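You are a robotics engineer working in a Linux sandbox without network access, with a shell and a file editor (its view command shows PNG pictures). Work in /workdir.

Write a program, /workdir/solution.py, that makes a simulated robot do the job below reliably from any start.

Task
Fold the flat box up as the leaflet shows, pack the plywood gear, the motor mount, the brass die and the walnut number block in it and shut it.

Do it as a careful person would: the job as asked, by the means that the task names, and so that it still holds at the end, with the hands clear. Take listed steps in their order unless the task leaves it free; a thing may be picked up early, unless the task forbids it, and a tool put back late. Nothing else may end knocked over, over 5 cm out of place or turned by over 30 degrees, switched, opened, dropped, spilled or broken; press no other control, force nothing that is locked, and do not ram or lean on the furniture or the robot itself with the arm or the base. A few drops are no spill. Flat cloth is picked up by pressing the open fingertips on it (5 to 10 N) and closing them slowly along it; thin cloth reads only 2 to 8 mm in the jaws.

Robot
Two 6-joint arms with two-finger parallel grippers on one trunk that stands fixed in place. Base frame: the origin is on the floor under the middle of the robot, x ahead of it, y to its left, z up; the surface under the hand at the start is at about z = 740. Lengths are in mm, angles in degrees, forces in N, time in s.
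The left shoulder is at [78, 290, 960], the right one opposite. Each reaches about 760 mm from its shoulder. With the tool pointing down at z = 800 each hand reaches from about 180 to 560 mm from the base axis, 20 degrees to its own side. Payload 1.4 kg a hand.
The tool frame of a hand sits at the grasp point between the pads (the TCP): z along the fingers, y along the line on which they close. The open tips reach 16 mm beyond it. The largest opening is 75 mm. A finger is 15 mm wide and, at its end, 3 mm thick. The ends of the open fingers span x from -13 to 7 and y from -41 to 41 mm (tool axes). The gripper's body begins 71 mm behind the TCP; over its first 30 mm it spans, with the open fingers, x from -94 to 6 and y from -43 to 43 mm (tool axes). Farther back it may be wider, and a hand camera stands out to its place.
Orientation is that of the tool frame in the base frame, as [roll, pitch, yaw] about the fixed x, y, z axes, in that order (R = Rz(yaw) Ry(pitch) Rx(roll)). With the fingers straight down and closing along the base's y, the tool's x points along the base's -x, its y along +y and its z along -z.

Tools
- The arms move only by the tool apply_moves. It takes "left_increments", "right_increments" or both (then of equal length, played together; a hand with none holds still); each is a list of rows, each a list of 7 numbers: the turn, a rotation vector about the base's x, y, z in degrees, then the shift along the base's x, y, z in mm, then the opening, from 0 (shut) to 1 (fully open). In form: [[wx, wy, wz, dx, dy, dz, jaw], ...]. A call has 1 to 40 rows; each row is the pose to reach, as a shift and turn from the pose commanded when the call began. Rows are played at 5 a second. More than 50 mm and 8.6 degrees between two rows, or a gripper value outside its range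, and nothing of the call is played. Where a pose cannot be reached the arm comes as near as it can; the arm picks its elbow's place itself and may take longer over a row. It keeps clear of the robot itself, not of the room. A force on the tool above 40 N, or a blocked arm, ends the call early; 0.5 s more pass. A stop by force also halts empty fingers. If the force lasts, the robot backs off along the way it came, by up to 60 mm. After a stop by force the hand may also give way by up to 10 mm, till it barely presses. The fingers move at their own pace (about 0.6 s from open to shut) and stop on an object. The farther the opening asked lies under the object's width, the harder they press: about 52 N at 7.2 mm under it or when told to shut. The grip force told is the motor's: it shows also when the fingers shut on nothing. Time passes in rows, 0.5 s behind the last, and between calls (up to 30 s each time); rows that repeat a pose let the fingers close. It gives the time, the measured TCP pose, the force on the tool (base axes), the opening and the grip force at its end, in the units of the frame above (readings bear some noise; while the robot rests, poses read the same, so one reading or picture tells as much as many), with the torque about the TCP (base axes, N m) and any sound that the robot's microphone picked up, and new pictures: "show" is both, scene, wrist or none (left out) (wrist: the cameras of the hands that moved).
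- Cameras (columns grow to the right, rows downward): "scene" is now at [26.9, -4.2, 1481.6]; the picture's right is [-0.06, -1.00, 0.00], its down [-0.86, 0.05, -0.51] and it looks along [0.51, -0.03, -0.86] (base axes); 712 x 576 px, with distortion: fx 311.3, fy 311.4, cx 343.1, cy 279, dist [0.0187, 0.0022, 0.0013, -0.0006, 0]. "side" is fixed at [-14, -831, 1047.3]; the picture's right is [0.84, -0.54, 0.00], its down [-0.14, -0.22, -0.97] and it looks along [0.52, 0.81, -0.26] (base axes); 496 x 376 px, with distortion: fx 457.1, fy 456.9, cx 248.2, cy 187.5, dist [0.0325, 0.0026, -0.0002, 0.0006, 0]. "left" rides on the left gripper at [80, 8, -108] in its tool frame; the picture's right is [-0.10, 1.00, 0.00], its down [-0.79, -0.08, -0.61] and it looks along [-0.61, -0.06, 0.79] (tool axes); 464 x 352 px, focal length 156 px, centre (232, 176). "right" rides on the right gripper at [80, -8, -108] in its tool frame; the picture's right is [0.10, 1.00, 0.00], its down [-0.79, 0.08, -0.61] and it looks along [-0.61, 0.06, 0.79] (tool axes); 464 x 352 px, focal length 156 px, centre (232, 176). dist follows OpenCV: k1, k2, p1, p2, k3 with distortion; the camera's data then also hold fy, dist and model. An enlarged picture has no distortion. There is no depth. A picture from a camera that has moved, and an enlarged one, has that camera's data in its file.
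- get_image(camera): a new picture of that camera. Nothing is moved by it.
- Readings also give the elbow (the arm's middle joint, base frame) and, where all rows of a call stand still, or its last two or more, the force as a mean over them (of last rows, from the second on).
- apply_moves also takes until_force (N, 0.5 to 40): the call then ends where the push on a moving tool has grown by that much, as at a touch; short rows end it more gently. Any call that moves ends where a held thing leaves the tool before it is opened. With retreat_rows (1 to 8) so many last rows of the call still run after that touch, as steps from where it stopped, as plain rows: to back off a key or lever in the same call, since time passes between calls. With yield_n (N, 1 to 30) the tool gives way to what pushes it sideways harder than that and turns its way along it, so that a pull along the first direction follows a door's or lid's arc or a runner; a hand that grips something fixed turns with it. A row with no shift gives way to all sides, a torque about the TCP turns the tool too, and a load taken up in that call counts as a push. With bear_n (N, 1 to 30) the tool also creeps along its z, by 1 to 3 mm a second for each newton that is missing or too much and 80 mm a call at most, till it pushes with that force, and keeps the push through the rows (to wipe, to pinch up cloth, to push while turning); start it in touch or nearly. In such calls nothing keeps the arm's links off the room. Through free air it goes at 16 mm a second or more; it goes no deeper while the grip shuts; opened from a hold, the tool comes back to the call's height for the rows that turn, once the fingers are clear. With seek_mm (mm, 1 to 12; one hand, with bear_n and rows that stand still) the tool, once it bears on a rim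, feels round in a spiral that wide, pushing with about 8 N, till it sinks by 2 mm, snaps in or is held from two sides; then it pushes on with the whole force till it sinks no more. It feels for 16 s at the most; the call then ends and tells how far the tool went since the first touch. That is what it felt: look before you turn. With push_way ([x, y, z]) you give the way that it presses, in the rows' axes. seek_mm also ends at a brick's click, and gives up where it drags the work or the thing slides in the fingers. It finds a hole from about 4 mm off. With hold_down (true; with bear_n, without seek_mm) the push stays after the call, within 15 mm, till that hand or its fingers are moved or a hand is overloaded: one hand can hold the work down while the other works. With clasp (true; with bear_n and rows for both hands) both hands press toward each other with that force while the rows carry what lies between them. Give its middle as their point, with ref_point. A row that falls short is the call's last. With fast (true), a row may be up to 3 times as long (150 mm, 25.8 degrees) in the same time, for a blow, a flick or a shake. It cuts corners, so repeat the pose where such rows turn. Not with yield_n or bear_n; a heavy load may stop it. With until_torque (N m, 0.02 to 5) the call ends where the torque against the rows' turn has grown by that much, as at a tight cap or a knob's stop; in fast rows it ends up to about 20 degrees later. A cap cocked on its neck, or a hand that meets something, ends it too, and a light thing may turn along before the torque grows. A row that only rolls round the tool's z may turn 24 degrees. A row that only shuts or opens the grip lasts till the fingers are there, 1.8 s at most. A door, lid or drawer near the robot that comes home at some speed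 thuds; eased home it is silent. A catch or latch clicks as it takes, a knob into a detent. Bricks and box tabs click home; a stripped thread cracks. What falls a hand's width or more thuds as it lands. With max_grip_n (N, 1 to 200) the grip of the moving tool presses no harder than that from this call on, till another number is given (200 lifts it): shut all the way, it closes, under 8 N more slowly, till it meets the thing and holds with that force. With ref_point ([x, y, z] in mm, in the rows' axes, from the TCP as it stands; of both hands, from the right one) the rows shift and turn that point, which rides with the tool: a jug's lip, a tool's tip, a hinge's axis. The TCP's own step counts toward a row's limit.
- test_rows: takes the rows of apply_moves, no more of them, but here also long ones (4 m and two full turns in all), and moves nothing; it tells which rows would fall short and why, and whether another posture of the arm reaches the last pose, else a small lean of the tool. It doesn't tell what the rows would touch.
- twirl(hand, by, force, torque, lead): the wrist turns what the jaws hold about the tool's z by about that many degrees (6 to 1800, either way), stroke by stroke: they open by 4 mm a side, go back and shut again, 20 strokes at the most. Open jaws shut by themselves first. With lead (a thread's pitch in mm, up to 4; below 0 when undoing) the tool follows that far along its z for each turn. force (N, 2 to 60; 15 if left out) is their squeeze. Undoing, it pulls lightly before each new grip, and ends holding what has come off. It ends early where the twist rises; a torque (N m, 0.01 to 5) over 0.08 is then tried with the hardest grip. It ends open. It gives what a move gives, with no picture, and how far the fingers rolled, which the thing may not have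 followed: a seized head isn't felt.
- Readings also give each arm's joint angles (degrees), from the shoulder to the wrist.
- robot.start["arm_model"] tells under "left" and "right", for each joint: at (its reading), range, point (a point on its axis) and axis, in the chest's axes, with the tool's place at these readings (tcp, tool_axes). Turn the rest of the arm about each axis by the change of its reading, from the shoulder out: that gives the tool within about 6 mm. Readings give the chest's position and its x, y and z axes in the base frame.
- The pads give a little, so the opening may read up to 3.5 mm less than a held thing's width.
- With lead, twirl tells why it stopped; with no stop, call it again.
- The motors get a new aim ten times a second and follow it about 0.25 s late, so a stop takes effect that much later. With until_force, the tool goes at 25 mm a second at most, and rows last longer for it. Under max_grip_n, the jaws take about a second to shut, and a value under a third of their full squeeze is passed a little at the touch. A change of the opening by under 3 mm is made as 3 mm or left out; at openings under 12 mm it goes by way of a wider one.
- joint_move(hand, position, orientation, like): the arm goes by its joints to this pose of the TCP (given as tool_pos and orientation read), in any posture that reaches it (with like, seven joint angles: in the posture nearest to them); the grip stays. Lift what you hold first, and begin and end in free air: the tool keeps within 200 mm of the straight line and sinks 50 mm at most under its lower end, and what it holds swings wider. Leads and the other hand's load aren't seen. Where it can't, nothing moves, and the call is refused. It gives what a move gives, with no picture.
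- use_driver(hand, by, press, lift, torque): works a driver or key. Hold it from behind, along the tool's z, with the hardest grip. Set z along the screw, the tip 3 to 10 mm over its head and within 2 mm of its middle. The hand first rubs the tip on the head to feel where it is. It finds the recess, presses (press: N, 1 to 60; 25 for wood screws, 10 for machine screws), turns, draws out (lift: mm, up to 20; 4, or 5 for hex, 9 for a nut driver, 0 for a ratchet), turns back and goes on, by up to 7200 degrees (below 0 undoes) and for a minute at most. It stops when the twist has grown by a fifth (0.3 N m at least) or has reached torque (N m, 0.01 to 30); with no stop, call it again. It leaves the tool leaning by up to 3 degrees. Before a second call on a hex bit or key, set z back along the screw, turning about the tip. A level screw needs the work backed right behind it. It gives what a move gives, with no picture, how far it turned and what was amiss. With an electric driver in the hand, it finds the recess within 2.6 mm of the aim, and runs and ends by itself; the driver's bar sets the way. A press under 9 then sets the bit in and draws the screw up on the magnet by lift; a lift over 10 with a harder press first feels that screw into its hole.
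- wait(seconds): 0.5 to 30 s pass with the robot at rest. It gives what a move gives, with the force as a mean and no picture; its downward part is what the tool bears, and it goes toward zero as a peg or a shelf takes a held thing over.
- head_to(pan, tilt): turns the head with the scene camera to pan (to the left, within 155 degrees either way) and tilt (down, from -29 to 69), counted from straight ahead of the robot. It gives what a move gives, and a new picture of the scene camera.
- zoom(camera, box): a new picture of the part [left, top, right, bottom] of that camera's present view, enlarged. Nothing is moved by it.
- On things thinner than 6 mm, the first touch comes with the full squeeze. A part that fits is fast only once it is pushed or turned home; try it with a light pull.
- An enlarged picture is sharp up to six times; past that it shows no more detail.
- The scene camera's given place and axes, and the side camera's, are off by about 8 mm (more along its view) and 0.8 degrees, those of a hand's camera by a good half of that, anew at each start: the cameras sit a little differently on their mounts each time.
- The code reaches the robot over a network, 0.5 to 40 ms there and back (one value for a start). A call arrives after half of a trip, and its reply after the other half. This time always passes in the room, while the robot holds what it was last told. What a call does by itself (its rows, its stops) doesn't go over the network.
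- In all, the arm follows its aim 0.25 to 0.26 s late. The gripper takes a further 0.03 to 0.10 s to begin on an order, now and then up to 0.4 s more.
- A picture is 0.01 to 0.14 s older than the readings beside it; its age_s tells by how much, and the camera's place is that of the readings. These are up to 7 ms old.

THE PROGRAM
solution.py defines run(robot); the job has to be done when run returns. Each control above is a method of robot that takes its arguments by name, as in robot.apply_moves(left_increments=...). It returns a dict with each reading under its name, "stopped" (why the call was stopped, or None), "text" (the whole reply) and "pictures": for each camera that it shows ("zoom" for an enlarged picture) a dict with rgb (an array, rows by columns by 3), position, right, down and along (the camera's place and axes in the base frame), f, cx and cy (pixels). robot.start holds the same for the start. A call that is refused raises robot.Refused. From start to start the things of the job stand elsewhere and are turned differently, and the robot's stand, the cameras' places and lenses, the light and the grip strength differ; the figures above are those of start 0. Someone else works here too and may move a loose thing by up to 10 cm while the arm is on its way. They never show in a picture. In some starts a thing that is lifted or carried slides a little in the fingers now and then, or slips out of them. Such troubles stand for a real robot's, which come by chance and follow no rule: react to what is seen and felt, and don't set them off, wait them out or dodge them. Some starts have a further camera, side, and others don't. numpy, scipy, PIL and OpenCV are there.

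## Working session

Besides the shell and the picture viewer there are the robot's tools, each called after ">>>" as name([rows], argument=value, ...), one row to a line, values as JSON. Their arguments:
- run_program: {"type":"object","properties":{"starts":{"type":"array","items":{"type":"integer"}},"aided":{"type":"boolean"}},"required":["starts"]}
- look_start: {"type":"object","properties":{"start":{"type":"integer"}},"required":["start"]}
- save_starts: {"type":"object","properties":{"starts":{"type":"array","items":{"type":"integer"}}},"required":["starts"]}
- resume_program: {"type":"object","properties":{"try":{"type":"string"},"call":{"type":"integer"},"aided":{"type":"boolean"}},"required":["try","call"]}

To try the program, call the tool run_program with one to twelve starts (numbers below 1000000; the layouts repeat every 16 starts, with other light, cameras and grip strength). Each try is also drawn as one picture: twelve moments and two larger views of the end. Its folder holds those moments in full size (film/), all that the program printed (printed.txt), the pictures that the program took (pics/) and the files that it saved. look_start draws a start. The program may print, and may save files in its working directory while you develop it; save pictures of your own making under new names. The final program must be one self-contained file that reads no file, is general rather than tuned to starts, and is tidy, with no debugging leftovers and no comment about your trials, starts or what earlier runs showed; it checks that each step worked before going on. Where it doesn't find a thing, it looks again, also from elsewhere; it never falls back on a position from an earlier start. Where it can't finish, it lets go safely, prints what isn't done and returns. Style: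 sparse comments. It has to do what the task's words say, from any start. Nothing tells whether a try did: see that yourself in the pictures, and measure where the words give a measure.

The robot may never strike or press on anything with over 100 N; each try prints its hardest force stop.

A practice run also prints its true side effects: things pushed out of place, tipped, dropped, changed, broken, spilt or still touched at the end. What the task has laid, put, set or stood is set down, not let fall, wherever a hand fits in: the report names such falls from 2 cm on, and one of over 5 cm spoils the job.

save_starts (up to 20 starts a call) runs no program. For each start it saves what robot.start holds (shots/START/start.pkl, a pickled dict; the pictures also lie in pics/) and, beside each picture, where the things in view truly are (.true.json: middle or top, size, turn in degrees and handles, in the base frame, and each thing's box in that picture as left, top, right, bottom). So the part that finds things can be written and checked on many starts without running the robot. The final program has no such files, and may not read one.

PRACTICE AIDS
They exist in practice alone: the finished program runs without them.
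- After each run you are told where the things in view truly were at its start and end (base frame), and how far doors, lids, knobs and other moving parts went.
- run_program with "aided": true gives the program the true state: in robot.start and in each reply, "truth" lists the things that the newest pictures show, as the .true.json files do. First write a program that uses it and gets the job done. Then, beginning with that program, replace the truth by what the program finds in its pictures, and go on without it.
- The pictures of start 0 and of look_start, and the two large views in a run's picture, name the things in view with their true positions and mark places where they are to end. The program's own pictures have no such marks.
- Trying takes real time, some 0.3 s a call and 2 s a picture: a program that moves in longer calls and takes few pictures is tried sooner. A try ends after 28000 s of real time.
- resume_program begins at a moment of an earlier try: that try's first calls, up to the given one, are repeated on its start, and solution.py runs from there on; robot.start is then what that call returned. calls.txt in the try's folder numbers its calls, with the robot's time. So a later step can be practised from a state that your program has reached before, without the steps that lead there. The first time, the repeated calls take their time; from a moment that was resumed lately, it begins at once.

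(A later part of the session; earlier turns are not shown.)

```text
start 163: the program ran to its end; ended at 1361 s after 634 calls; force stops 0; side effects: none; picture: runs/097_start163/film.png
truly, at the start (base frame, mm): flat box middle [339.0, -207.0, 741.0], turned 147.0 degrees; plywood gear middle [324.0, 53.0, 749.0], turned 179.0 degrees; flat box inside top [338.0, -208.0, 743.0], turned 147.0 degrees; motor mount middle [415.0, 25.0, 748.0], turned -49.0 degrees; brass die middle [557.0, -60.0, 748.0], turned -3.0 degrees; walnut number block middle [527.0, 32.0, 749.0], turned 70.0 degrees; flat box right front ear middle [305.0, -55.0, 741.0], turned to -0.0 degrees (shut 90.0, open 0.0); flat box right side middle [245.0, -145.0, 741.0], turned to 0.0 degrees (shut 90.0, open 0.0); flat box front wall middle [398.0, -117.0, 741.0], turned to -0.0 degrees (shut 90.0, open 0.0); flat box right back ear middle [187.0, -234.0, 741.0], turned to 0.0 degrees (shut 90.0, open 0.0); flat box back wall middle [280.0, -296.0, 741.0], turned to -0.0 degrees (shut 90.0, open 0.0); flat box wall top middle [414.0, -93.0, 741.0], turned to -0.0 degrees (shut 90.0, open 0.0); flat box inner wall middle [430.0, -69.0, 741.0], turned to -0.0 degrees (shut 90.0, open 0.0); flat box left side middle [433.0, -268.0, 741.0], turned to 0.0 degrees (shut 90.0, open 0.0); carriage middle [488.0, 127.0, 754.0], turned -124.0 degrees; flat box left front ear middle [492.0, -178.0, 741.0], turned to -0.0 degrees (shut 90.0, open 0.0)
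truly, at the end (base frame, mm): flat box middle [403.0, -43.0, 741.0], turned 165.0 degrees; plywood gear middle [428.0, -89.0, 752.0], turned 130.0 degrees; flat box inside top [402.0, -45.0, 743.0], turned 165.0 degrees; motor mount middle [375.0, -12.0, 751.0], turned -105.0 degrees; brass die middle [440.0, -31.0, 751.0], turned 30.0 degrees; walnut number block middle [357.0, -72.0, 752.0], turned -103.0 degrees; box leaflet middle [539.0, -451.0, 873.0], turned -125.0 degrees; flat box left back ear middle [439.0, -134.0, 767.0], turned to 89.4 degrees (shut 90.0, open 0.0); flat box back wall middle [382.0, -123.0, 767.0], turned to 87.4 degrees (shut 90.0, open 0.0); flat box right back ear middle [326.0, -104.0, 767.0], turned to 89.5 degrees (shut 90.0, open 0.0); flat box lid middle [401.0, -50.0, 795.0], turned to 90.8 degrees (shut 90.0, open 0.0); flat box left lid wing middle [480.0, -67.0, 775.0], turned to 94.5 degrees (shut 90.0, open 0.0); flat box left side middle [487.0, -65.0, 767.0], turned to 89.5 degrees (shut 90.0, open 0.0); flat box right lid wing middle [322.0, -25.0, 775.0], turned to 88.9 degrees (shut 90.0, open 0.0); flat box right side middle [319.0, -21.0, 767.0], turned to 89.6 degrees (shut 90.0, open 0.0); flat box wall top middle [423.0, 33.0, 793.0], turned to 79.4 degrees (shut 90.0, open 0.0)
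truly, parts that move: flat box right front ear turns from 90 (shut) to 0 (open) degrees: -0 at the start, -7.7 to 149 on the way, 89.6 at the end; flat box right side turns from 90 (shut) to 0 (open) degrees: 0 at the start, 0 to 139.9 on the way, 89.6 at the end; flat box front wall turns from 90 (shut) to 0 (open) degrees: -0 at the start, -0.2 to 92 on the way, 89.5 at the end; flat box right back ear turns from 90 (shut) to 0 (open) degrees: 0 at the start, -7.9 to 159.2 on the way, 89.5 at the end; flat box back wall turns from 90 (shut) to 0 (open) degrees: -0 at the start, -7.2 to 90.5 on the way, 87.4 at the end; flat box wall top turns from 90 (shut) to 0 (open) degrees: -0 at the start, -0 to 80 on the way, 79.4 at the end; flat box inner wall turns from 90 (shut) to 0 (open) degrees: -0 at the start, -0 to 123.9 on the way, 99.7 at the end; flat box left side turns from 90 (shut) to 0 (open) degrees: 0 at the start, 0 to 140.7 on the way, 89.5 at the end

start 167: the program ran to its end; ended at 1196 s after 558 calls; force stops 0; side effects: none; picture: runs/097_start167/film.png
truly, at the start (base frame, mm): flat box middle [292.0, -309.0, 741.0], turned 115.0 degrees; plywood gear middle [701.0, -64.0, 749.0], turned 42.0 degrees; flat box inside top [290.0, -310.0, 743.0], turned 115.0 degrees; motor mount middle [635.0, -3.0, 748.0], turned 148.0 degrees; brass die middle [562.0, -194.0, 748.0], turned 100.0 degrees; walnut number block middle [604.0, -102.0, 749.0], turned -57.0 degrees; flat box right side middle [245.0, -207.0, 741.0], turned to 0.0 degrees (shut 90.0, open 0.0); flat box front wall middle [389.0, -264.0, 741.0], turned to -0.0 degrees (shut 90.0, open 0.0); flat box right front ear middle [342.0, -163.0, 741.0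], turned to -0.0 degrees (shut 90.0, open 0.0); flat box wall top middle [415.0, -252.0, 741.0], turned to -0.0 degrees (shut 90.0, open 0.0); flat box inner wall middle [441.0, -241.0, 741.0], turned to -0.0 degrees (shut 90.0, open 0.0); flat box back wall middle [194.0, -354.0, 741.0], turned to -0.0 degrees (shut 90.0, open 0.0); flat box right back ear middle [148.0, -252.0, 741.0], turned to 0.0 degrees (shut 90.0, open 0.0); flat box left side middle [338.0, -411.0, 741.0], turned to 0.0 degrees (shut 90.0, open 0.0); flat box left front ear middle [436.0, -366.0, 741.0], turned to -0.0 degrees (shut 90.0, open 0.0); flat box left back ear middle [241.0, -456.0, 741.0], turned to 0.0 degrees (shut 90.0, open 0.0)
truly, at the end (base frame, mm): flat box middle [397.0, -82.0, 741.0], turned 169.0 degrees; plywood gear middle [372.0, -57.0, 752.0], turned 15.0 degrees; flat box inside top [397.0, -84.0, 743.0], turned 169.0 degrees; motor mount middle [359.0, -113.0, 751.0], turned 169.0 degrees; brass die middle [422.0, -127.0, 751.0], turned -40.0 degrees; walnut number block middle [435.0, -64.0, 752.0], turned -102.0 degrees; flat box back wall middle [381.0, -164.0, 767.0], turned to 87.4 degrees (shut 90.0, open 0.0); flat box left back ear middle [439.0, -171.0, 767.0], turned to 89.4 degrees (shut 90.0, open 0.0); flat box right back ear middle [325.0, -148.0, 767.0], turned to 89.5 degrees (shut 90.0, open 0.0); box leaflet middle [593.0, -465.0, 873.0], turned -144.0 degrees; flat box lid middle [396.0, -89.0, 794.0], turned to 91.1 degrees (shut 90.0, open 0.0); flat box left lid wing middle [476.0, -101.0, 775.0], turned to 91.8 degrees (shut 90.0, open 0.0); flat box left side middle [482.0, -99.0, 767.0], turned to 89.5 degrees (shut 90.0, open 0.0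); flat box right lid wing middle [316.0, -70.0, 775.0], turned to 91.2 degrees (shut 90.0, open 0.0); flat box right side middle [312.0, -66.0, 767.0], turned to 90.0 degrees (shut 90.0, open 0.0); flat box wall top middle [412.0, -5.0, 793.0], turned to 77.9 degrees (shut 90.0, open 0.0)
truly, parts that move: flat box right side turns from 90 (shut) to 0 (open) degrees: 0 at the start, 0 to 134.9 on the way, 90 at the end; flat box front wall turns from 90 (shut) to 0 (open) degrees: -0 at the start, -0.3 to 92.9 on the way, 89.6 at the end; flat box right front ear turns from 90 (shut) to 0 (open) degrees: -0 at the start, -1.2 to 145.6 on the way, 89.6 at the end; flat box wall top turns from 90 (shut) to 0 (open) degrees: -0 at the start, -0.1 to 79.7 on the way, 77.9 at the end; flat box inner wall turns from 90 (shut) to 0 (open) degrees: -0 at the start, -0.1 to 121.2 on the way, 101.1 at the end; flat box back wall turns from 90 (shut) to 0 (open) degrees: -0 at the start, -0.3 to 90.5 on the way, 87.4 at the end; flat box right back ear turns from 90 (shut) to 0 (open) degrees: 0 at the start, -1.2 to 157.1 on the way, 89.5 at the end; flat box left side turns from 90 (shut) to 0 (open) degrees: 0 at the start, 0 to 139.5 on the way, 89.5 at the end

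start 169: the program ran to its end; ended at 1324 s after 634 calls; force stops 1, the hardest at 40 N; side effects: none; picture: runs/097_start169/film.png
truly, at the start (base frame, mm): flat box middle [325.0, -293.0, 741.0], turned 150.0 degrees; plywood gear middle [581.0, -71.0, 749.0], turned -157.0 degrees; flat box inside top [324.0, -294.0, 743.0], turned 150.0 degrees; motor mount middle [381.0, 7.0, 748.0], turned 97.0 degrees; brass die middle [502.0, -111.0, 748.0], turned -49.0 degrees; walnut number block middle [472.0, -35.0, 749.0], turned 153.0 degrees; flat box left side middle [422.0, -348.0, 741.0], turned to 0.0 degrees (shut 90.0, open 0.0); flat box front wall middle [378.0, -199.0, 741.0], turned to -0.0 degrees (shut 90.0, open 0.0); flat box left front ear middle [475.0, -254.0, 741.0], turned to -0.0 degrees (shut 90.0, open 0.0); flat box back wall middle [272.0, -386.0, 741.0], turned to -0.0 degrees (shut 90.0, open 0.0); flat box left back ear middle [370.0, -441.0, 741.0], turned to 0.0 degrees (shut 90.0, open 0.0); flat box wall top middle [392.0, -174.0, 741.0], turned to -0.0 degrees (shut 90.0, open 0.0); box leaflet middle [529.0, -495.0, 873.0], turned -122.0 degrees; flat box inner wall middle [406.0, -150.0, 741.0], turned to -0.0 degrees (shut 90.0, open 0.0); flat box right side middle [227.0, -237.0, 741.0], turned to 0.0 degrees (shut 90.0, open 0.0); flat box right front ear middle [280.0, -144.0, 741.0], turned to -0.0 degrees (shut 90.0, open 0.0)
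truly, at the end (base frame, mm): flat box middle [396.0, -78.0, 741.0], turned 171.0 degrees; plywood gear middle [436.0, -54.0, 752.0], turned -113.0 degrees; flat box inside top [396.0, -80.0, 743.0], turned 171.0 degrees; motor mount middle [351.0, -113.0, 751.0], turned 81.0 degrees; brass die middle [358.0, -50.0, 751.0], turned -128.0 degrees; walnut number block middle [423.0, -120.0, 752.0], turned -99.0 degrees; flat box back wall middle [383.0, -160.0, 767.0], turned to 87.4 degrees (shut 90.0, open 0.0); box leaflet middle [529.0, -495.0, 873.0], turned -122.0 degrees; flat box left back ear middle [441.0, -165.0, 767.0], turned to 89.4 degrees (shut 90.0, open 0.0); flat box right back ear middle [326.0, -147.0, 767.0], turned to 89.4 degrees (shut 90.0, open 0.0); flat box lid middle [395.0, -85.0, 794.0], turned to 91.2 degrees (shut 90.0, open 0.0); flat box left lid wing middle [475.0, -94.0, 775.0], turned to 93.6 degrees (shut 90.0, open 0.0); flat box left side middle [482.0, -92.0, 767.0], turned to 89.5 degrees (shut 90.0, open 0.0); flat box right lid wing middle [315.0, -69.0, 775.0], turned to 90.7 degrees (shut 90.0, open 0.0); flat box right side middle [311.0, -65.0, 767.0], turned to 89.7 degrees (shut 90.0, open 0.0); flat box wall top middle [409.0, -1.0, 793.0], turned to 78.8 degrees (shut 90.0, open 0.0)
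truly, parts that move: flat box left side turns from 90 (shut) to 0 (open) degrees: 0 at the start, 0 to 142 on the way, 89.5 at the end; flat box front wall turns from 90 (shut) to 0 (open) degrees: -0 at the start, -1.2 to 92.7 on the way, 89.6 at the end; flat box left front ear turns from 90 (shut) to 0 (open) degrees: -0 at the start, -12.1 to 145.1 on the way, 89.6 at the end; flat box back wall turns from 90 (shut) to 0 (open) degrees: -0 at the start, -0.2 to 90.5 on the way, 87.4 at the end; flat box left back ear turns from 90 (shut) to 0 (open) degrees: 0 at the start, -12.3 to 153.6 on the way, 89.4 at the end; flat box wall top turns from 90 (shut) to 0 (open) degrees: -0 at the start, -1.5 to 79.6 on the way, 78.8 at the end; flat box inner wall turns from 90 (shut) to 0 (open) degrees: -0 at the start, -0.6 to 124.1 on the way, 100.2 at the end; flat box right side turns from 90 (shut) to 0 (open) degrees: 0 at the start, 0 to 134.6 on the way, 89.7 at the end

start 176: the program ran to its end; ended at 1226 s after 566 calls; force stops 0; side effects: none; picture: runs/097_start176/film.png
truly, at the start (base frame, mm): flat box middle [368.0, -81.0, 741.0], turned 158.0 degrees; plywood gear middle [698.0, 20.0, 749.0], turned 1.0 degrees; flat box inside top [368.0, -83.0, 743.0], turned 158.0 degrees; motor mount middle [769.0, -110.0, 748.0], turned 160.0 degrees; brass die middle [742.0, 139.0, 748.0], turned -130.0 degrees; walnut number block middle [573.0, 48.0, 749.0], turned 91.0 degrees; flat box back wall middle [328.0, -181.0, 741.0], turned to -0.0 degrees (shut 90.0, open 0.0); flat box right front ear middle [305.0, 60.0, 741.0], turned to -0.0 degrees (shut 90.0, open 0.0); flat box left back ear middle [432.0, -222.0,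 741.0], turned to 0.0 degrees (shut 90.0, open 0.0); flat box left side middle [472.0, -123.0, 741.0], turned to 0.0 degrees (shut 90.0, open 0.0); flat box inner wall middle [430.0, 71.0, 741.0], turned to -0.0 degrees (shut 90.0, open 0.0); flat box wall top middle [419.0, 45.0, 741.0], turned to -0.0 degrees (shut 90.0, open 0.0); flat box lid middle [290.0, -275.0, 741.0], turned to 0.0 degrees (shut 90.0, open 0.0); flat box right back ear middle [225.0, -138.0, 741.0], turned to 0.0 degrees (shut 90.0, open 0.0); flat box front wall middle [408.0, 18.0, 741.0], turned to -0.0 degrees (shut 90.0, open 0.0); flat box right side middle [264.0, -39.0, 741.0], turned to 0.0 degrees (shut 90.0, open 0.0)
truly, at the end (base frame, mm): flat box middle [404.0, -16.0, 741.0], turned 165.0 degrees; plywood gear middle [422.0, -63.0, 752.0], turned -78.0 degrees; flat box inside top [404.0, -18.0, 743.0], turned 165.0 degrees; motor mount middle [436.0, 2.0, 751.0], turned 165.0 degrees; brass die middle [363.0, -50.0, 751.0], turned -176.0 degrees; walnut number block middle [376.0, 17.0, 752.0], turned -105.0 degrees; box leaflet middle [483.0, -420.0, 873.0], turned -145.0 degrees; flat box left back ear middle [440.0, -107.0, 767.0], turned to 89.4 degrees (shut 90.0, open 0.0); carriage middle [594.0, 233.0, 754.0], turned -124.0 degrees; flat box back wall middle [383.0, -96.0, 767.0], turned to 87.5 degrees (shut 90.0, open 0.0); flat box wall top middle [424.0, 60.0, 793.0], turned to 79.1 degrees (shut 90.0, open 0.0); flat box right front ear middle [369.0, 74.0, 767.0], turned to 89.6 degrees (shut 90.0, open 0.0); flat box front wall middle [425.0, 63.0, 767.0], turned to 89.6 degrees (shut 90.0, open 0.0); flat box right back ear middle [328.0, -77.0, 767.0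], turned to 89.7 degrees (shut 90.0, open 0.0); flat box lid flap middle [422.0, 52.0, 775.0], turned to 88.2 degrees (shut 90.0, open 0.0); flat box inner wall middle [423.0, 56.0, 769.0], turned to 100.0 degrees (shut 90.0, open 0.0)
truly, parts that move: flat box back wall turns from 90 (shut) to 0 (open) degrees: -0 at the start, -1.4 to 90.5 on the way, 87.5 at the end; flat box right front ear turns from 90 (shut) to 0 (open) degrees: -0 at the start, -8.4 to 148 on the way, 89.6 at the end; flat box left back ear turns from 90 (shut) to 0 (open) degrees: 0 at the start, -11.3 to 151.8 on the way, 89.4 at the end; flat box left side turns from 90 (shut) to 0 (open) degrees: 0 at the start, 0 to 141.5 on the way, 89.5 at the end; flat box inner wall turns from 90 (shut) to 0 (open) degrees: -0 at the start, -0.1 to 125 on the way, 100 at the end; flat box wall top turns from 90 (shut) to 0 (open) degrees: -0 at the start, -0.1 to 80.3 on the way, 79.1 at the end; flat box lid turns from 90 (shut) to 0 (open) degrees: 0 at the start, -0.6 to 92 on the way, 91.3 at the end; flat box right back ear turns from 90 (shut) to 0 (open) degrees: 0 at the start, -8.7 to 158.3 on the way, 89.7 at the end

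start 178: the program ran to its end; ended at 1217 s after 591 calls; force stops 0; side effects: none; picture: runs/097_start178/film.png
truly, at the start (base frame, mm): flat box middle [268.0, -203.0, 741.0], turned 160.0 degrees; plywood gear middle [465.0, -12.0, 749.0], turned -94.0 degrees; flat box inside top [267.0, -205.0, 743.0], turned 160.0 degrees; motor mount middle [577.0, 38.0, 748.0], turned 51.0 degrees; brass die middle [614.0, 110.0, 748.0], turned -97.0 degrees; walnut number block middle [670.0, 26.0, 749.0], turned -101.0 degrees; flat box left side middle [373.0, -242.0, 741.0], turned to 0.0 degrees (shut 90.0, open 0.0); flat box left front ear middle [410.0, -141.0, 741.0], turned to -0.0 degrees (shut 90.0, open 0.0); flat box front wall middle [305.0, -103.0, 741.0], turned to -0.0 degrees (shut 90.0, open 0.0); flat box wall top middle [315.0, -76.0, 741.0], turned to -0.0 degrees (shut 90.0, open 0.0); flat box inner wall middle [325.0, -49.0, 741.0], turned to -0.0 degrees (shut 90.0, open 0.0); flat box left back ear middle [336.0, -342.0, 741.0], turned to 0.0 degrees (shut 90.0, open 0.0); flat box back wall middle [231.0, -304.0, 741.0], turned to -0.0 degrees (shut 90.0, open 0.0); flat box right side middle [163.0, -164.0, 741.0], turned to 0.0 degrees (shut 90.0, open 0.0); flat box right front ear middle [200.0, -64.0, 741.0], turned to -0.0 degrees (shut 90.0, open 0.0); box leaflet middle [525.0, -403.0, 873.0], turned -127.0 degrees
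truly, at the end (base frame, mm): flat box middle [402.0, -70.0, 741.0], turned 156.0 degrees; plywood gear middle [444.0, -63.0, 752.0], turned -77.0 degrees; flat box inside top [401.0, -71.0, 743.0], turned 156.0 degrees; motor mount middle [350.0, -86.0, 751.0], turned 67.0 degrees; brass die middle [379.0, -32.0, 751.0], turned 139.0 degrees; walnut number block middle [422.0, -122.0, 752.0], turned 155.0 degrees; box leaflet middle [525.0, -403.0, 873.0], turned -127.0 degrees; flat box left back ear middle [422.0, -165.0, 767.0], turned to 89.4 degrees (shut 90.0, open 0.0); flat box back wall middle [368.0, -145.0, 767.0], turned to 87.4 degrees (shut 90.0, open 0.0); flat box right back ear middle [316.0, -117.0, 767.0], turned to 89.5 degrees (shut 90.0, open 0.0); carriage middle [523.0, 163.0, 754.0], turned -124.0 degrees; flat box lid middle [399.0, -76.0, 794.0], turned to 91.4 degrees (shut 90.0, open 0.0); flat box left lid wing middle [474.0, -106.0, 774.0], turned to 92.9 degrees (shut 90.0, open 0.0); flat box left side middle [481.0, -105.0, 767.0], turned to 89.5 degrees (shut 90.0, open 0.0); flat box right lid wing middle [325.0, -39.0, 774.0], turned to 90.1 degrees (shut 90.0, open 0.0); flat box right front ear middle [382.0, 25.0, 767.0], turned to 89.6 degrees (shut 90.0, open 0.0)
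truly, parts that move: flat box left side turns from 90 (shut) to 0 (open) degrees: 0 at the start, 0 to 142.4 on the way, 89.5 at the end; flat box left front ear turns from 90 (shut) to 0 (open) degrees: -0 at the start, -12.9 to 147 on the way, 89.6 at the end; flat box front wall turns from 90 (shut) to 0 (open) degrees: -0 at the start, -0.2 to 91 on the way, 89.5 at the end; flat box wall top turns from 90 (shut) to 0 (open) degrees: -0 at the start, -0.1 to 80.3 on the way, 79.6 at the end; flat box inner wall turns from 90 (shut) to 0 (open) degrees: -0 at the start, -0.1 to 124.1 on the way, 99.5 at the end; flat box left back ear turns from 90 (shut) to 0 (open) degrees: 0 at the start, -13.2 to 157 on the way, 89.4 at the end; flat box back wall turns from 90 (shut) to 0 (open) degrees: -0 at the start, -1.8 to 90.5 on the way, 87.4 at the end; flat box right side turns from 90 (shut) to 0 (open) degrees: 0 at the start, 0 to 135.6 on the way, 89.5 at the end

start 184: the program ran to its end; ended at 260 s after 142 calls; force stops 0; side effects: none; picture: runs/097_start184/film.png
truly, at the start (base frame, mm): flat box middle [261.0, 62.0, 741.0], turned -172.0 degrees; plywood gear middle [343.0, 376.0, 749.0], turned -27.0 degrees; flat box inside top [262.0, 61.0, 743.0], turned -172.0 degrees; motor mount middle [551.0, 526.0, 748.0], turned 84.0 degrees; brass die middle [356.0, 568.0, 748.0], turned -124.0 degrees; walnut number block middle [534.0, 392.0, 749.0], turned -13.0 degrees; flat box back wall middle [276.0, -44.0, 741.0], turned to -0.0 degrees (shut 90.0, open 0.0); flat box right back ear middle [165.0, -59.0, 741.0], turned to 0.0 degrees (shut 90.0, open 0.0); flat box left back ear middle [387.0, -28.0, 741.0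], turned to 0.0 degrees (shut 90.0, open 0.0); flat box right side middle [150.0, 47.0, 741.0], turned to -0.0 degrees (shut 90.0, open 0.0); flat box left side middle [372.0, 77.0, 741.0], turned to 0.0 degrees (shut 90.0, open 0.0); flat box lid middle [290.0, -145.0, 741.0], turned to 0.0 degrees (shut 90.0, open 0.0); carriage middle [255.0, 485.0, 754.0], turned -79.0 degrees; flat box front wall middle [247.0, 169.0, 741.0], turned to -0.0 degrees (shut 90.0, open 0.0); flat box right lid wing middle [189.0, -162.0, 741.0], turned to 0.0 degrees (shut 90.0, open 0.0); flat box left lid wing middle [391.0, -135.0, 741.0], turned to 0.0 degrees (shut 90.0, open 0.0)
truly, at the end (base frame, mm): flat box middle [257.0, 58.0, 741.0], turned -172.0 degrees; plywood gear middle [343.0, 376.0, 749.0], turned -27.0 degrees; flat box inside top [258.0, 56.0, 743.0], turned -172.0 degrees; motor mount middle [551.0, 526.0, 748.0], turned 84.0 degrees; brass die middle [356.0, 568.0, 748.0], turned -124.0 degrees; walnut number block middle [534.0, 392.0, 749.0], turned -13.0 degrees; flat box left front ear middle [331.0, 177.0, 767.0], turned to -0.4 degrees (shut 90.0, open 0.0); flat box lid flap middle [302.0, -246.0, 741.0], turned to 0.0 degrees (shut 90.0, open 0.0); guide rod middle [445.0, -530.0, 809.0], turned -90.0 degrees; flat box inner wall middle [233.0, 221.0, 742.0], turned to -0.0 degrees (shut 90.0, open 0.0); carriage middle [255.0, 485.0, 754.0], turned -79.0 degrees; flat box left lid wing middle [389.0, -138.0, 742.0], turned to 0.1 degrees (shut 90.0, open 0.0); flat box wall top middle [238.0, 192.0, 742.0], turned to -0.1 degrees (shut 90.0, open 0.0); flat box lid middle [288.0, -149.0, 742.0], turned to -0.0 degrees (shut 90.0, open 0.0);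 lead screw middle [445.0, -585.0, 816.0], turned -90.0 degrees; flat box front wall middle [242.0, 164.0, 742.0], turned to 0.2 degrees (shut 90.0, open 0.0)
truly, parts that move: flat box back wall turns from 90 (shut) to 0 (open) degrees: -0 at the start, -0 to 0.1 on the way, 0 at the end; flat box right back ear turns from 90 (shut) to 0 (open) degrees: 0 at the start, 0 to 0.5 on the way, 0.5 at the end; flat box left back ear turns from 90 (shut) to 0 (open) degrees: 0 at the start, -6.4 to 0 on the way, -0.4 at the end; flat box right side turns from 90 (shut) to 0 (open) degrees: -0 at the start, -0 to 0.2 on the way, 0.2 at the end; flat box left side turns from 90 (shut) to 0 (open) degrees: 0 at the start, 0 to 137.7 on the way, 81.5 at the end; flat box lid turns from 90 (shut) to 0 (open) degrees: 0 at the start, -0.1 to 0 on the way, -0 at the end; flat box front wall turns from 90 (shut) to 0 (open) degrees: -0 at the start, -0 to 0.3 on the way, 0.2 at the end; flat box right lid wing turns from 90 (shut) to 0 (open) degrees: 0 at the start, 0 to 0 on the way, -0 at the end
Not done: the box is not folded, because the plywood gear is not to be seen.

start 186: the program ran to its end; ended at 1324 s after 621 calls; force stops 0; side effects: none; picture: runs/097_start186/film.png
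truly, at the start (base frame, mm): flat box middle [323.0, -173.0, 741.0], turned 138.0 degrees; plywood gear middle [554.0, 11.0, 749.0], turned 29.0 degrees; flat box inside top [322.0, -174.0, 743.0], turned 138.0 degrees; motor mount middle [667.0, -63.0, 748.0], turned 62.0 degrees; brass die middle [580.0, -116.0, 748.0], turned 37.0 degrees; walnut number block middle [675.0, 75.0, 749.0], turned 173.0 degrees; flat box back wall middle [251.0, -253.0, 741.0], turned to -0.0 degrees (shut 90.0, open 0.0); flat box left side middle [406.0, -248.0, 741.0], turned to 0.0 degrees (shut 90.0, open 0.0); flat box left back ear middle [335.0, -327.0, 741.0], turned to 0.0 degrees (shut 90.0, open 0.0); flat box right front ear middle [311.0, -18.0, 741.0], turned to -0.0 degrees (shut 90.0, open 0.0); flat box front wall middle [395.0, -93.0, 741.0], turned to -0.0 degrees (shut 90.0, open 0.0); flat box right side middle [239.0, -98.0, 741.0], turned to 0.0 degrees (shut 90.0, open 0.0); flat box right back ear middle [168.0, -178.0, 741.0], turned to 0.0 degrees (shut 90.0, open 0.0); flat box left front ear middle [478.0, -168.0, 741.0], turned to -0.0 degrees (shut 90.0, open 0.0); flat box lid middle [183.0, -329.0, 741.0], turned to 0.0 degrees (shut 90.0, open 0.0); flat box wall top middle [414.0, -71.0, 741.0], turned to -0.0 degrees (shut 90.0, open 0.0)
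truly, at the end (base frame, mm): flat box middle [410.0, -28.0, 741.0], turned -177.0 degrees; plywood gear middle [531.0, -200.0, 749.0], turned -49.0 degrees; flat box inside top [410.0, -30.0, 743.0], turned -177.0 degrees; motor mount middle [378.0, -65.0, 751.0], turned 3.0 degrees; brass die middle [374.0, -5.0, 751.0], turned 83.0 degrees; walnut number block middle [448.0, -9.0, 752.0], turned 93.0 degrees; flat box lid flap middle [422.0, -252.0, 894.0], turned to 81.2 degrees (shut 90.0, open 0.0); flat box right lid wing middle [339.0, -200.0, 843.0], turned to 94.0 degrees (shut 90.0, open 0.0); flat box lid middle [420.0, -206.0, 826.0], turned to 0.2 degrees (shut 90.0, open 0.0); flat box left lid wing middle [501.0, -191.0, 843.0], turned to 92.0 degrees (shut 90.0, open 0.0); box leaflet middle [476.0, -488.0, 873.0], turned -139.0 degrees; flat box back wall middle [416.0, -129.0, 758.0], turned to 41.1 degrees (shut 90.0, open 0.0); flat box right back ear middle [357.0, -110.0, 767.0], turned to 88.8 degrees (shut 90.0, open 0.0); carriage middle [523.0, 163.0, 754.0], turned -124.0 degrees; flat box left back ear middle [473.0, -104.0, 768.0], turned to 88.4 degrees (shut 90.0, open 0.0); flat box wall top middle [406.0, 50.0, 793.0], turned to 81.0 degrees (shut 90.0, open 0.0)
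truly, parts that move: flat box back wall turns from 90 (shut) to 0 (open) degrees: -0 at the start, -0.5 to 90.5 on the way, 41.1 at the end; flat box left side turns from 90 (shut) to 0 (open) degrees: 0 at the start, 0 to 141.1 on the way, 88.8 at the end; flat box left back ear turns from 90 (shut) to 0 (open) degrees: 0 at the start, -10.6 to 153 on the way, 88.4 at the end; flat box right front ear turns from 90 (shut) to 0 (open) degrees: -0 at the start, -3.5 to 145.5 on the way, 89.6 at the end; flat box front wall turns from 90 (shut) to 0 (open) degrees: -0 at the start, -0.2 to 91.1 on the way, 89.5 at the end; flat box right side turns from 90 (shut) to 0 (open) degrees: 0 at the start, 0 to 136.3 on the way, 90 at the end; flat box right back ear turns from 90 (shut) to 0 (open) degrees: 0 at the start, -3.5 to 152.3 on the way, 88.8 at the end; flat box left front ear turns from 90 (shut) to 0 (open) degrees: -0 at the start, -10.3 to 146.9 on the way, 89.6 at the end
Not done: the parts are not all packed, because the plywood gear can not be reached.

start 187: the program ran to its end; ended at 1147 s after 547 calls; force stops 2, the hardest at 40 N; side effects: none; picture: runs/097_start187/film.png
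truly, at the start (base frame, mm): flat box middle [455.0, -164.0, 741.0], turned 149.0 degrees; plywood gear middle [494.0, 286.0, 749.0], turned -112.0 degrees; flat box inside top [454.0, -166.0, 743.0], turned 149.0 degrees; motor mount middle [550.0, 135.0, 748.0], turned -143.0 degrees; brass die middle [316.0, 102.0, 748.0], turned 78.0 degrees; walnut number block middle [585.0, 235.0, 749.0], turned -119.0 degrees; carriage middle [355.0, 285.0, 754.0], turned -79.0 degrees; flat box right side middle [359.0, -106.0, 741.0], turned to 0.0 degrees (shut 90.0, open 0.0); flat box right back ear middle [303.0, -197.0, 741.0], turned to 0.0 degrees (shut 90.0, open 0.0); flat box right front ear middle [415.0, -14.0, 741.0], turned to -0.0 degrees (shut 90.0, open 0.0); flat box right lid wing middle [257.0, -292.0, 741.0], turned to 0.0 degrees (shut 90.0, open 0.0); flat box back wall middle [399.0, -256.0, 741.0], turned to -0.0 degrees (shut 90.0, open 0.0); flat box front wall middle [511.0, -73.0, 741.0], turned to -0.0 degrees (shut 90.0, open 0.0); flat box wall top middle [526.0, -48.0, 741.0], turned to -0.0 degrees (shut 90.0, open 0.0); flat box inner wall middle [541.0, -24.0, 741.0], turned to -0.0 degrees (shut 90.0, open 0.0); flat box lid middle [346.0, -343.0, 741.0], turned to 0.0 degrees (shut 90.0, open 0.0)
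truly, at the end (base frame, mm): flat box middle [386.0, -86.0, 741.0], turned 171.0 degrees; plywood gear middle [424.0, -73.0, 752.0], turned 133.0 degrees; flat box inside top [386.0, -88.0, 743.0], turned 171.0 degrees; motor mount middle [342.0, -117.0, 751.0], turned 79.0 degrees; brass die middle [351.0, -57.0, 751.0], turned -38.0 degrees; walnut number block middle [402.0, -132.0, 752.0], turned 169.0 degrees; carriage middle [355.0, 285.0, 754.0], turned -79.0 degrees; flat box back wall middle [373.0, -168.0, 767.0], turned to 87.4 degrees (shut 90.0, open 0.0); flat box left back ear middle [431.0, -173.0, 767.0], turned to 89.4 degrees (shut 90.0, open 0.0); flat box right back ear middle [316.0, -154.0, 767.0], turned to 89.4 degrees (shut 90.0, open 0.0); flat box lid middle [385.0, -93.0, 794.0], turned to 91.3 degrees (shut 90.0, open 0.0); flat box left lid wing middle [466.0, -103.0, 775.0], turned to 93.1 degrees (shut 90.0, open 0.0); flat box left side middle [472.0, -100.0, 767.0], turned to 89.5 degrees (shut 90.0, open 0.0); flat box right lid wing middle [305.0, -76.0, 775.0], turned to 91.7 degrees (shut 90.0, open 0.0); flat box right side middle [301.0, -72.0, 767.0], turned to 89.5 degrees (shut 90.0, open 0.0); flat box wall top middle [399.0, -8.0, 793.0], turned to 78.9 degrees (shut 90.0, open 0.0)
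truly, parts that move: flat box right side turns from 90 (shut) to 0 (open) degrees: 0 at the start, 0 to 135.1 on the way, 89.5 at the end; flat box right back ear turns from 90 (shut) to 0 (open) degrees: 0 at the start, -1.6 to 153.5 on the way, 89.4 at the end; flat box right front ear turns from 90 (shut) to 0 (open) degrees: -0 at the start, -1.7 to 145.2 on the way, 89.6 at the end; flat box right lid wing turns from 90 (shut) to 0 (open) degrees: 0 at the start, 0 to 155.3 on the way, 91.7 at the end; flat box back wall turns from 90 (shut) to 0 (open) degrees: -0 at the start, -0.8 to 90.5 on the way, 87.4 at the end; flat box front wall turns from 90 (shut) to 0 (open) degrees: -0 at the start, -0.3 to 91.8 on the way, 89.6 at the end; flat box wall top turns from 90 (shut) to 0 (open) degrees: -0 at the start, -0 to 80.1 on the way, 78.9 at the end; flat box inner wall turns from 90 (shut) to 0 (open) degrees: -0 at the start, -0 to 124.1 on the way, 100.2 at the end

start 191: the program ran to its end; ended at 1204 s after 562 calls; force stops 2, the hardest at 40 N; side effects: none; picture: runs/097_start191/film.png
truly, at the start (base frame, mm): flat box middle [345.0, -180.0, 741.0], turned 112.0 degrees; plywood gear middle [511.0, 93.0, 749.0], turned -29.0 degrees; flat box inside top [344.0, -181.0, 743.0], turned 112.0 degrees; motor mount middle [609.0, -89.0, 748.0], turned 149.0 degrees; brass die middle [656.0, -37.0, 748.0], turned 114.0 degrees; walnut number block middle [710.0, 95.0, 749.0], turned 30.0 degrees; flat box back wall middle [246.0, -220.0, 741.0], turned to -0.0 degrees (shut 90.0, open 0.0); flat box left side middle [387.0, -284.0, 741.0], turned to 0.0 degrees (shut 90.0, open 0.0); flat box left back ear middle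 [288.0, -324.0, 741.0], turned to 0.0 degrees (shut 90.0, open 0.0); flat box right side middle [303.0, -76.0, 741.0], turned to 0.0 degrees (shut 90.0, open 0.0); flat box front wall middle [445.0, -140.0, 741.0], turned to -0.0 degrees (shut 90.0, open 0.0); flat box right back ear middle [204.0, -116.0, 741.0], turned to 0.0 degrees (shut 90.0, open 0.0); flat box lid middle [151.0, -258.0, 741.0], turned to 0.0 degrees (shut 90.0, open 0.0); flat box left front ear middle [487.0, -244.0, 741.0], turned to -0.0 degrees (shut 90.0, open 0.0); flat box left lid wing middle [186.0, -354.0, 741.0], turned to 0.0 degrees (shut 90.0, open 0.0); flat box wall top middle [471.0, -129.0, 741.0], turned to -0.0 degrees (shut 90.0, open 0.0)
truly, at the end (base frame, mm): flat box middle [406.0, -69.0, 741.0], turned 163.0 degrees; plywood gear middle [375.0, -43.0, 752.0], turned 167.0 degrees; flat box inside top [405.0, -71.0, 743.0], turned 163.0 degrees; motor mount middle [437.0, -60.0, 751.0], turned 72.0 degrees; brass die middle [427.0, -122.0, 751.0], turned 60.0 degrees; walnut number block middle [361.0, -95.0, 752.0], turned -17.0 degrees; box leaflet middle [541.0, -462.0, 873.0], turned -139.0 degrees; flat box back wall middle [382.0, -148.0, 767.0], turned to 87.5 degrees (shut 90.0, open 0.0); flat box left back ear middle [438.0, -161.0, 767.0], turned to 89.4 degrees (shut 90.0, open 0.0); flat box right back ear middle [327.0, -127.0, 767.0], turned to 89.4 degrees (shut 90.0, open 0.0); flat box lid middle [404.0, -76.0, 794.0], turned to 91.7 degrees (shut 90.0, open 0.0); flat box left lid wing middle [482.0, -96.0, 774.0], turned to 92.9 degrees (shut 90.0, open 0.0); flat box left side middle [489.0, -94.0, 767.0], turned to 89.5 degrees (shut 90.0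, open 0.0); carriage middle [594.0, 163.0, 754.0], turned -124.0 degrees; flat box right lid wing middle [328.0, -49.0, 774.0], turned to 93.6 degrees (shut 90.0, open 0.0); flat box right side middle [323.0, -43.0, 767.0], turned to 89.5 degrees (shut 90.0, open 0.0)
truly, parts that move: flat box back wall turns from 90 (shut) to 0 (open) degrees: -0 at the start, -1.1 to 90.5 on the way, 87.5 at the end; flat box left side turns from 90 (shut) to 0 (open) degrees: 0 at the start, 0 to 141.3 on the way, 89.5 at the end; flat box left back ear turns from 90 (shut) to 0 (open) degrees: 0 at the start, -10.9 to 147.1 on the way, 89.4 at the end; flat box right side turns from 90 (shut) to 0 (open) degrees: 0 at the start, 0 to 140.1 on the way, 89.5 at the end; flat box front wall turns from 90 (shut) to 0 (open) degrees: -0 at the start, -0.2 to 92 on the way, 89.5 at the end; flat box right back ear turns from 90 (shut) to 0 (open) degrees: 0 at the start, -8.3 to 154.8 on the way, 89.4 at the end; flat box lid turns from 90 (shut) to 0 (open) degrees: 0 at the start, -0.6 to 92 on the way, 91.7 at the end; flat box left front ear turns from 90 (shut) to 0 (open) degrees: -0 at the start, -10.6 to 148.6 on the way, 89.6 at the end
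```

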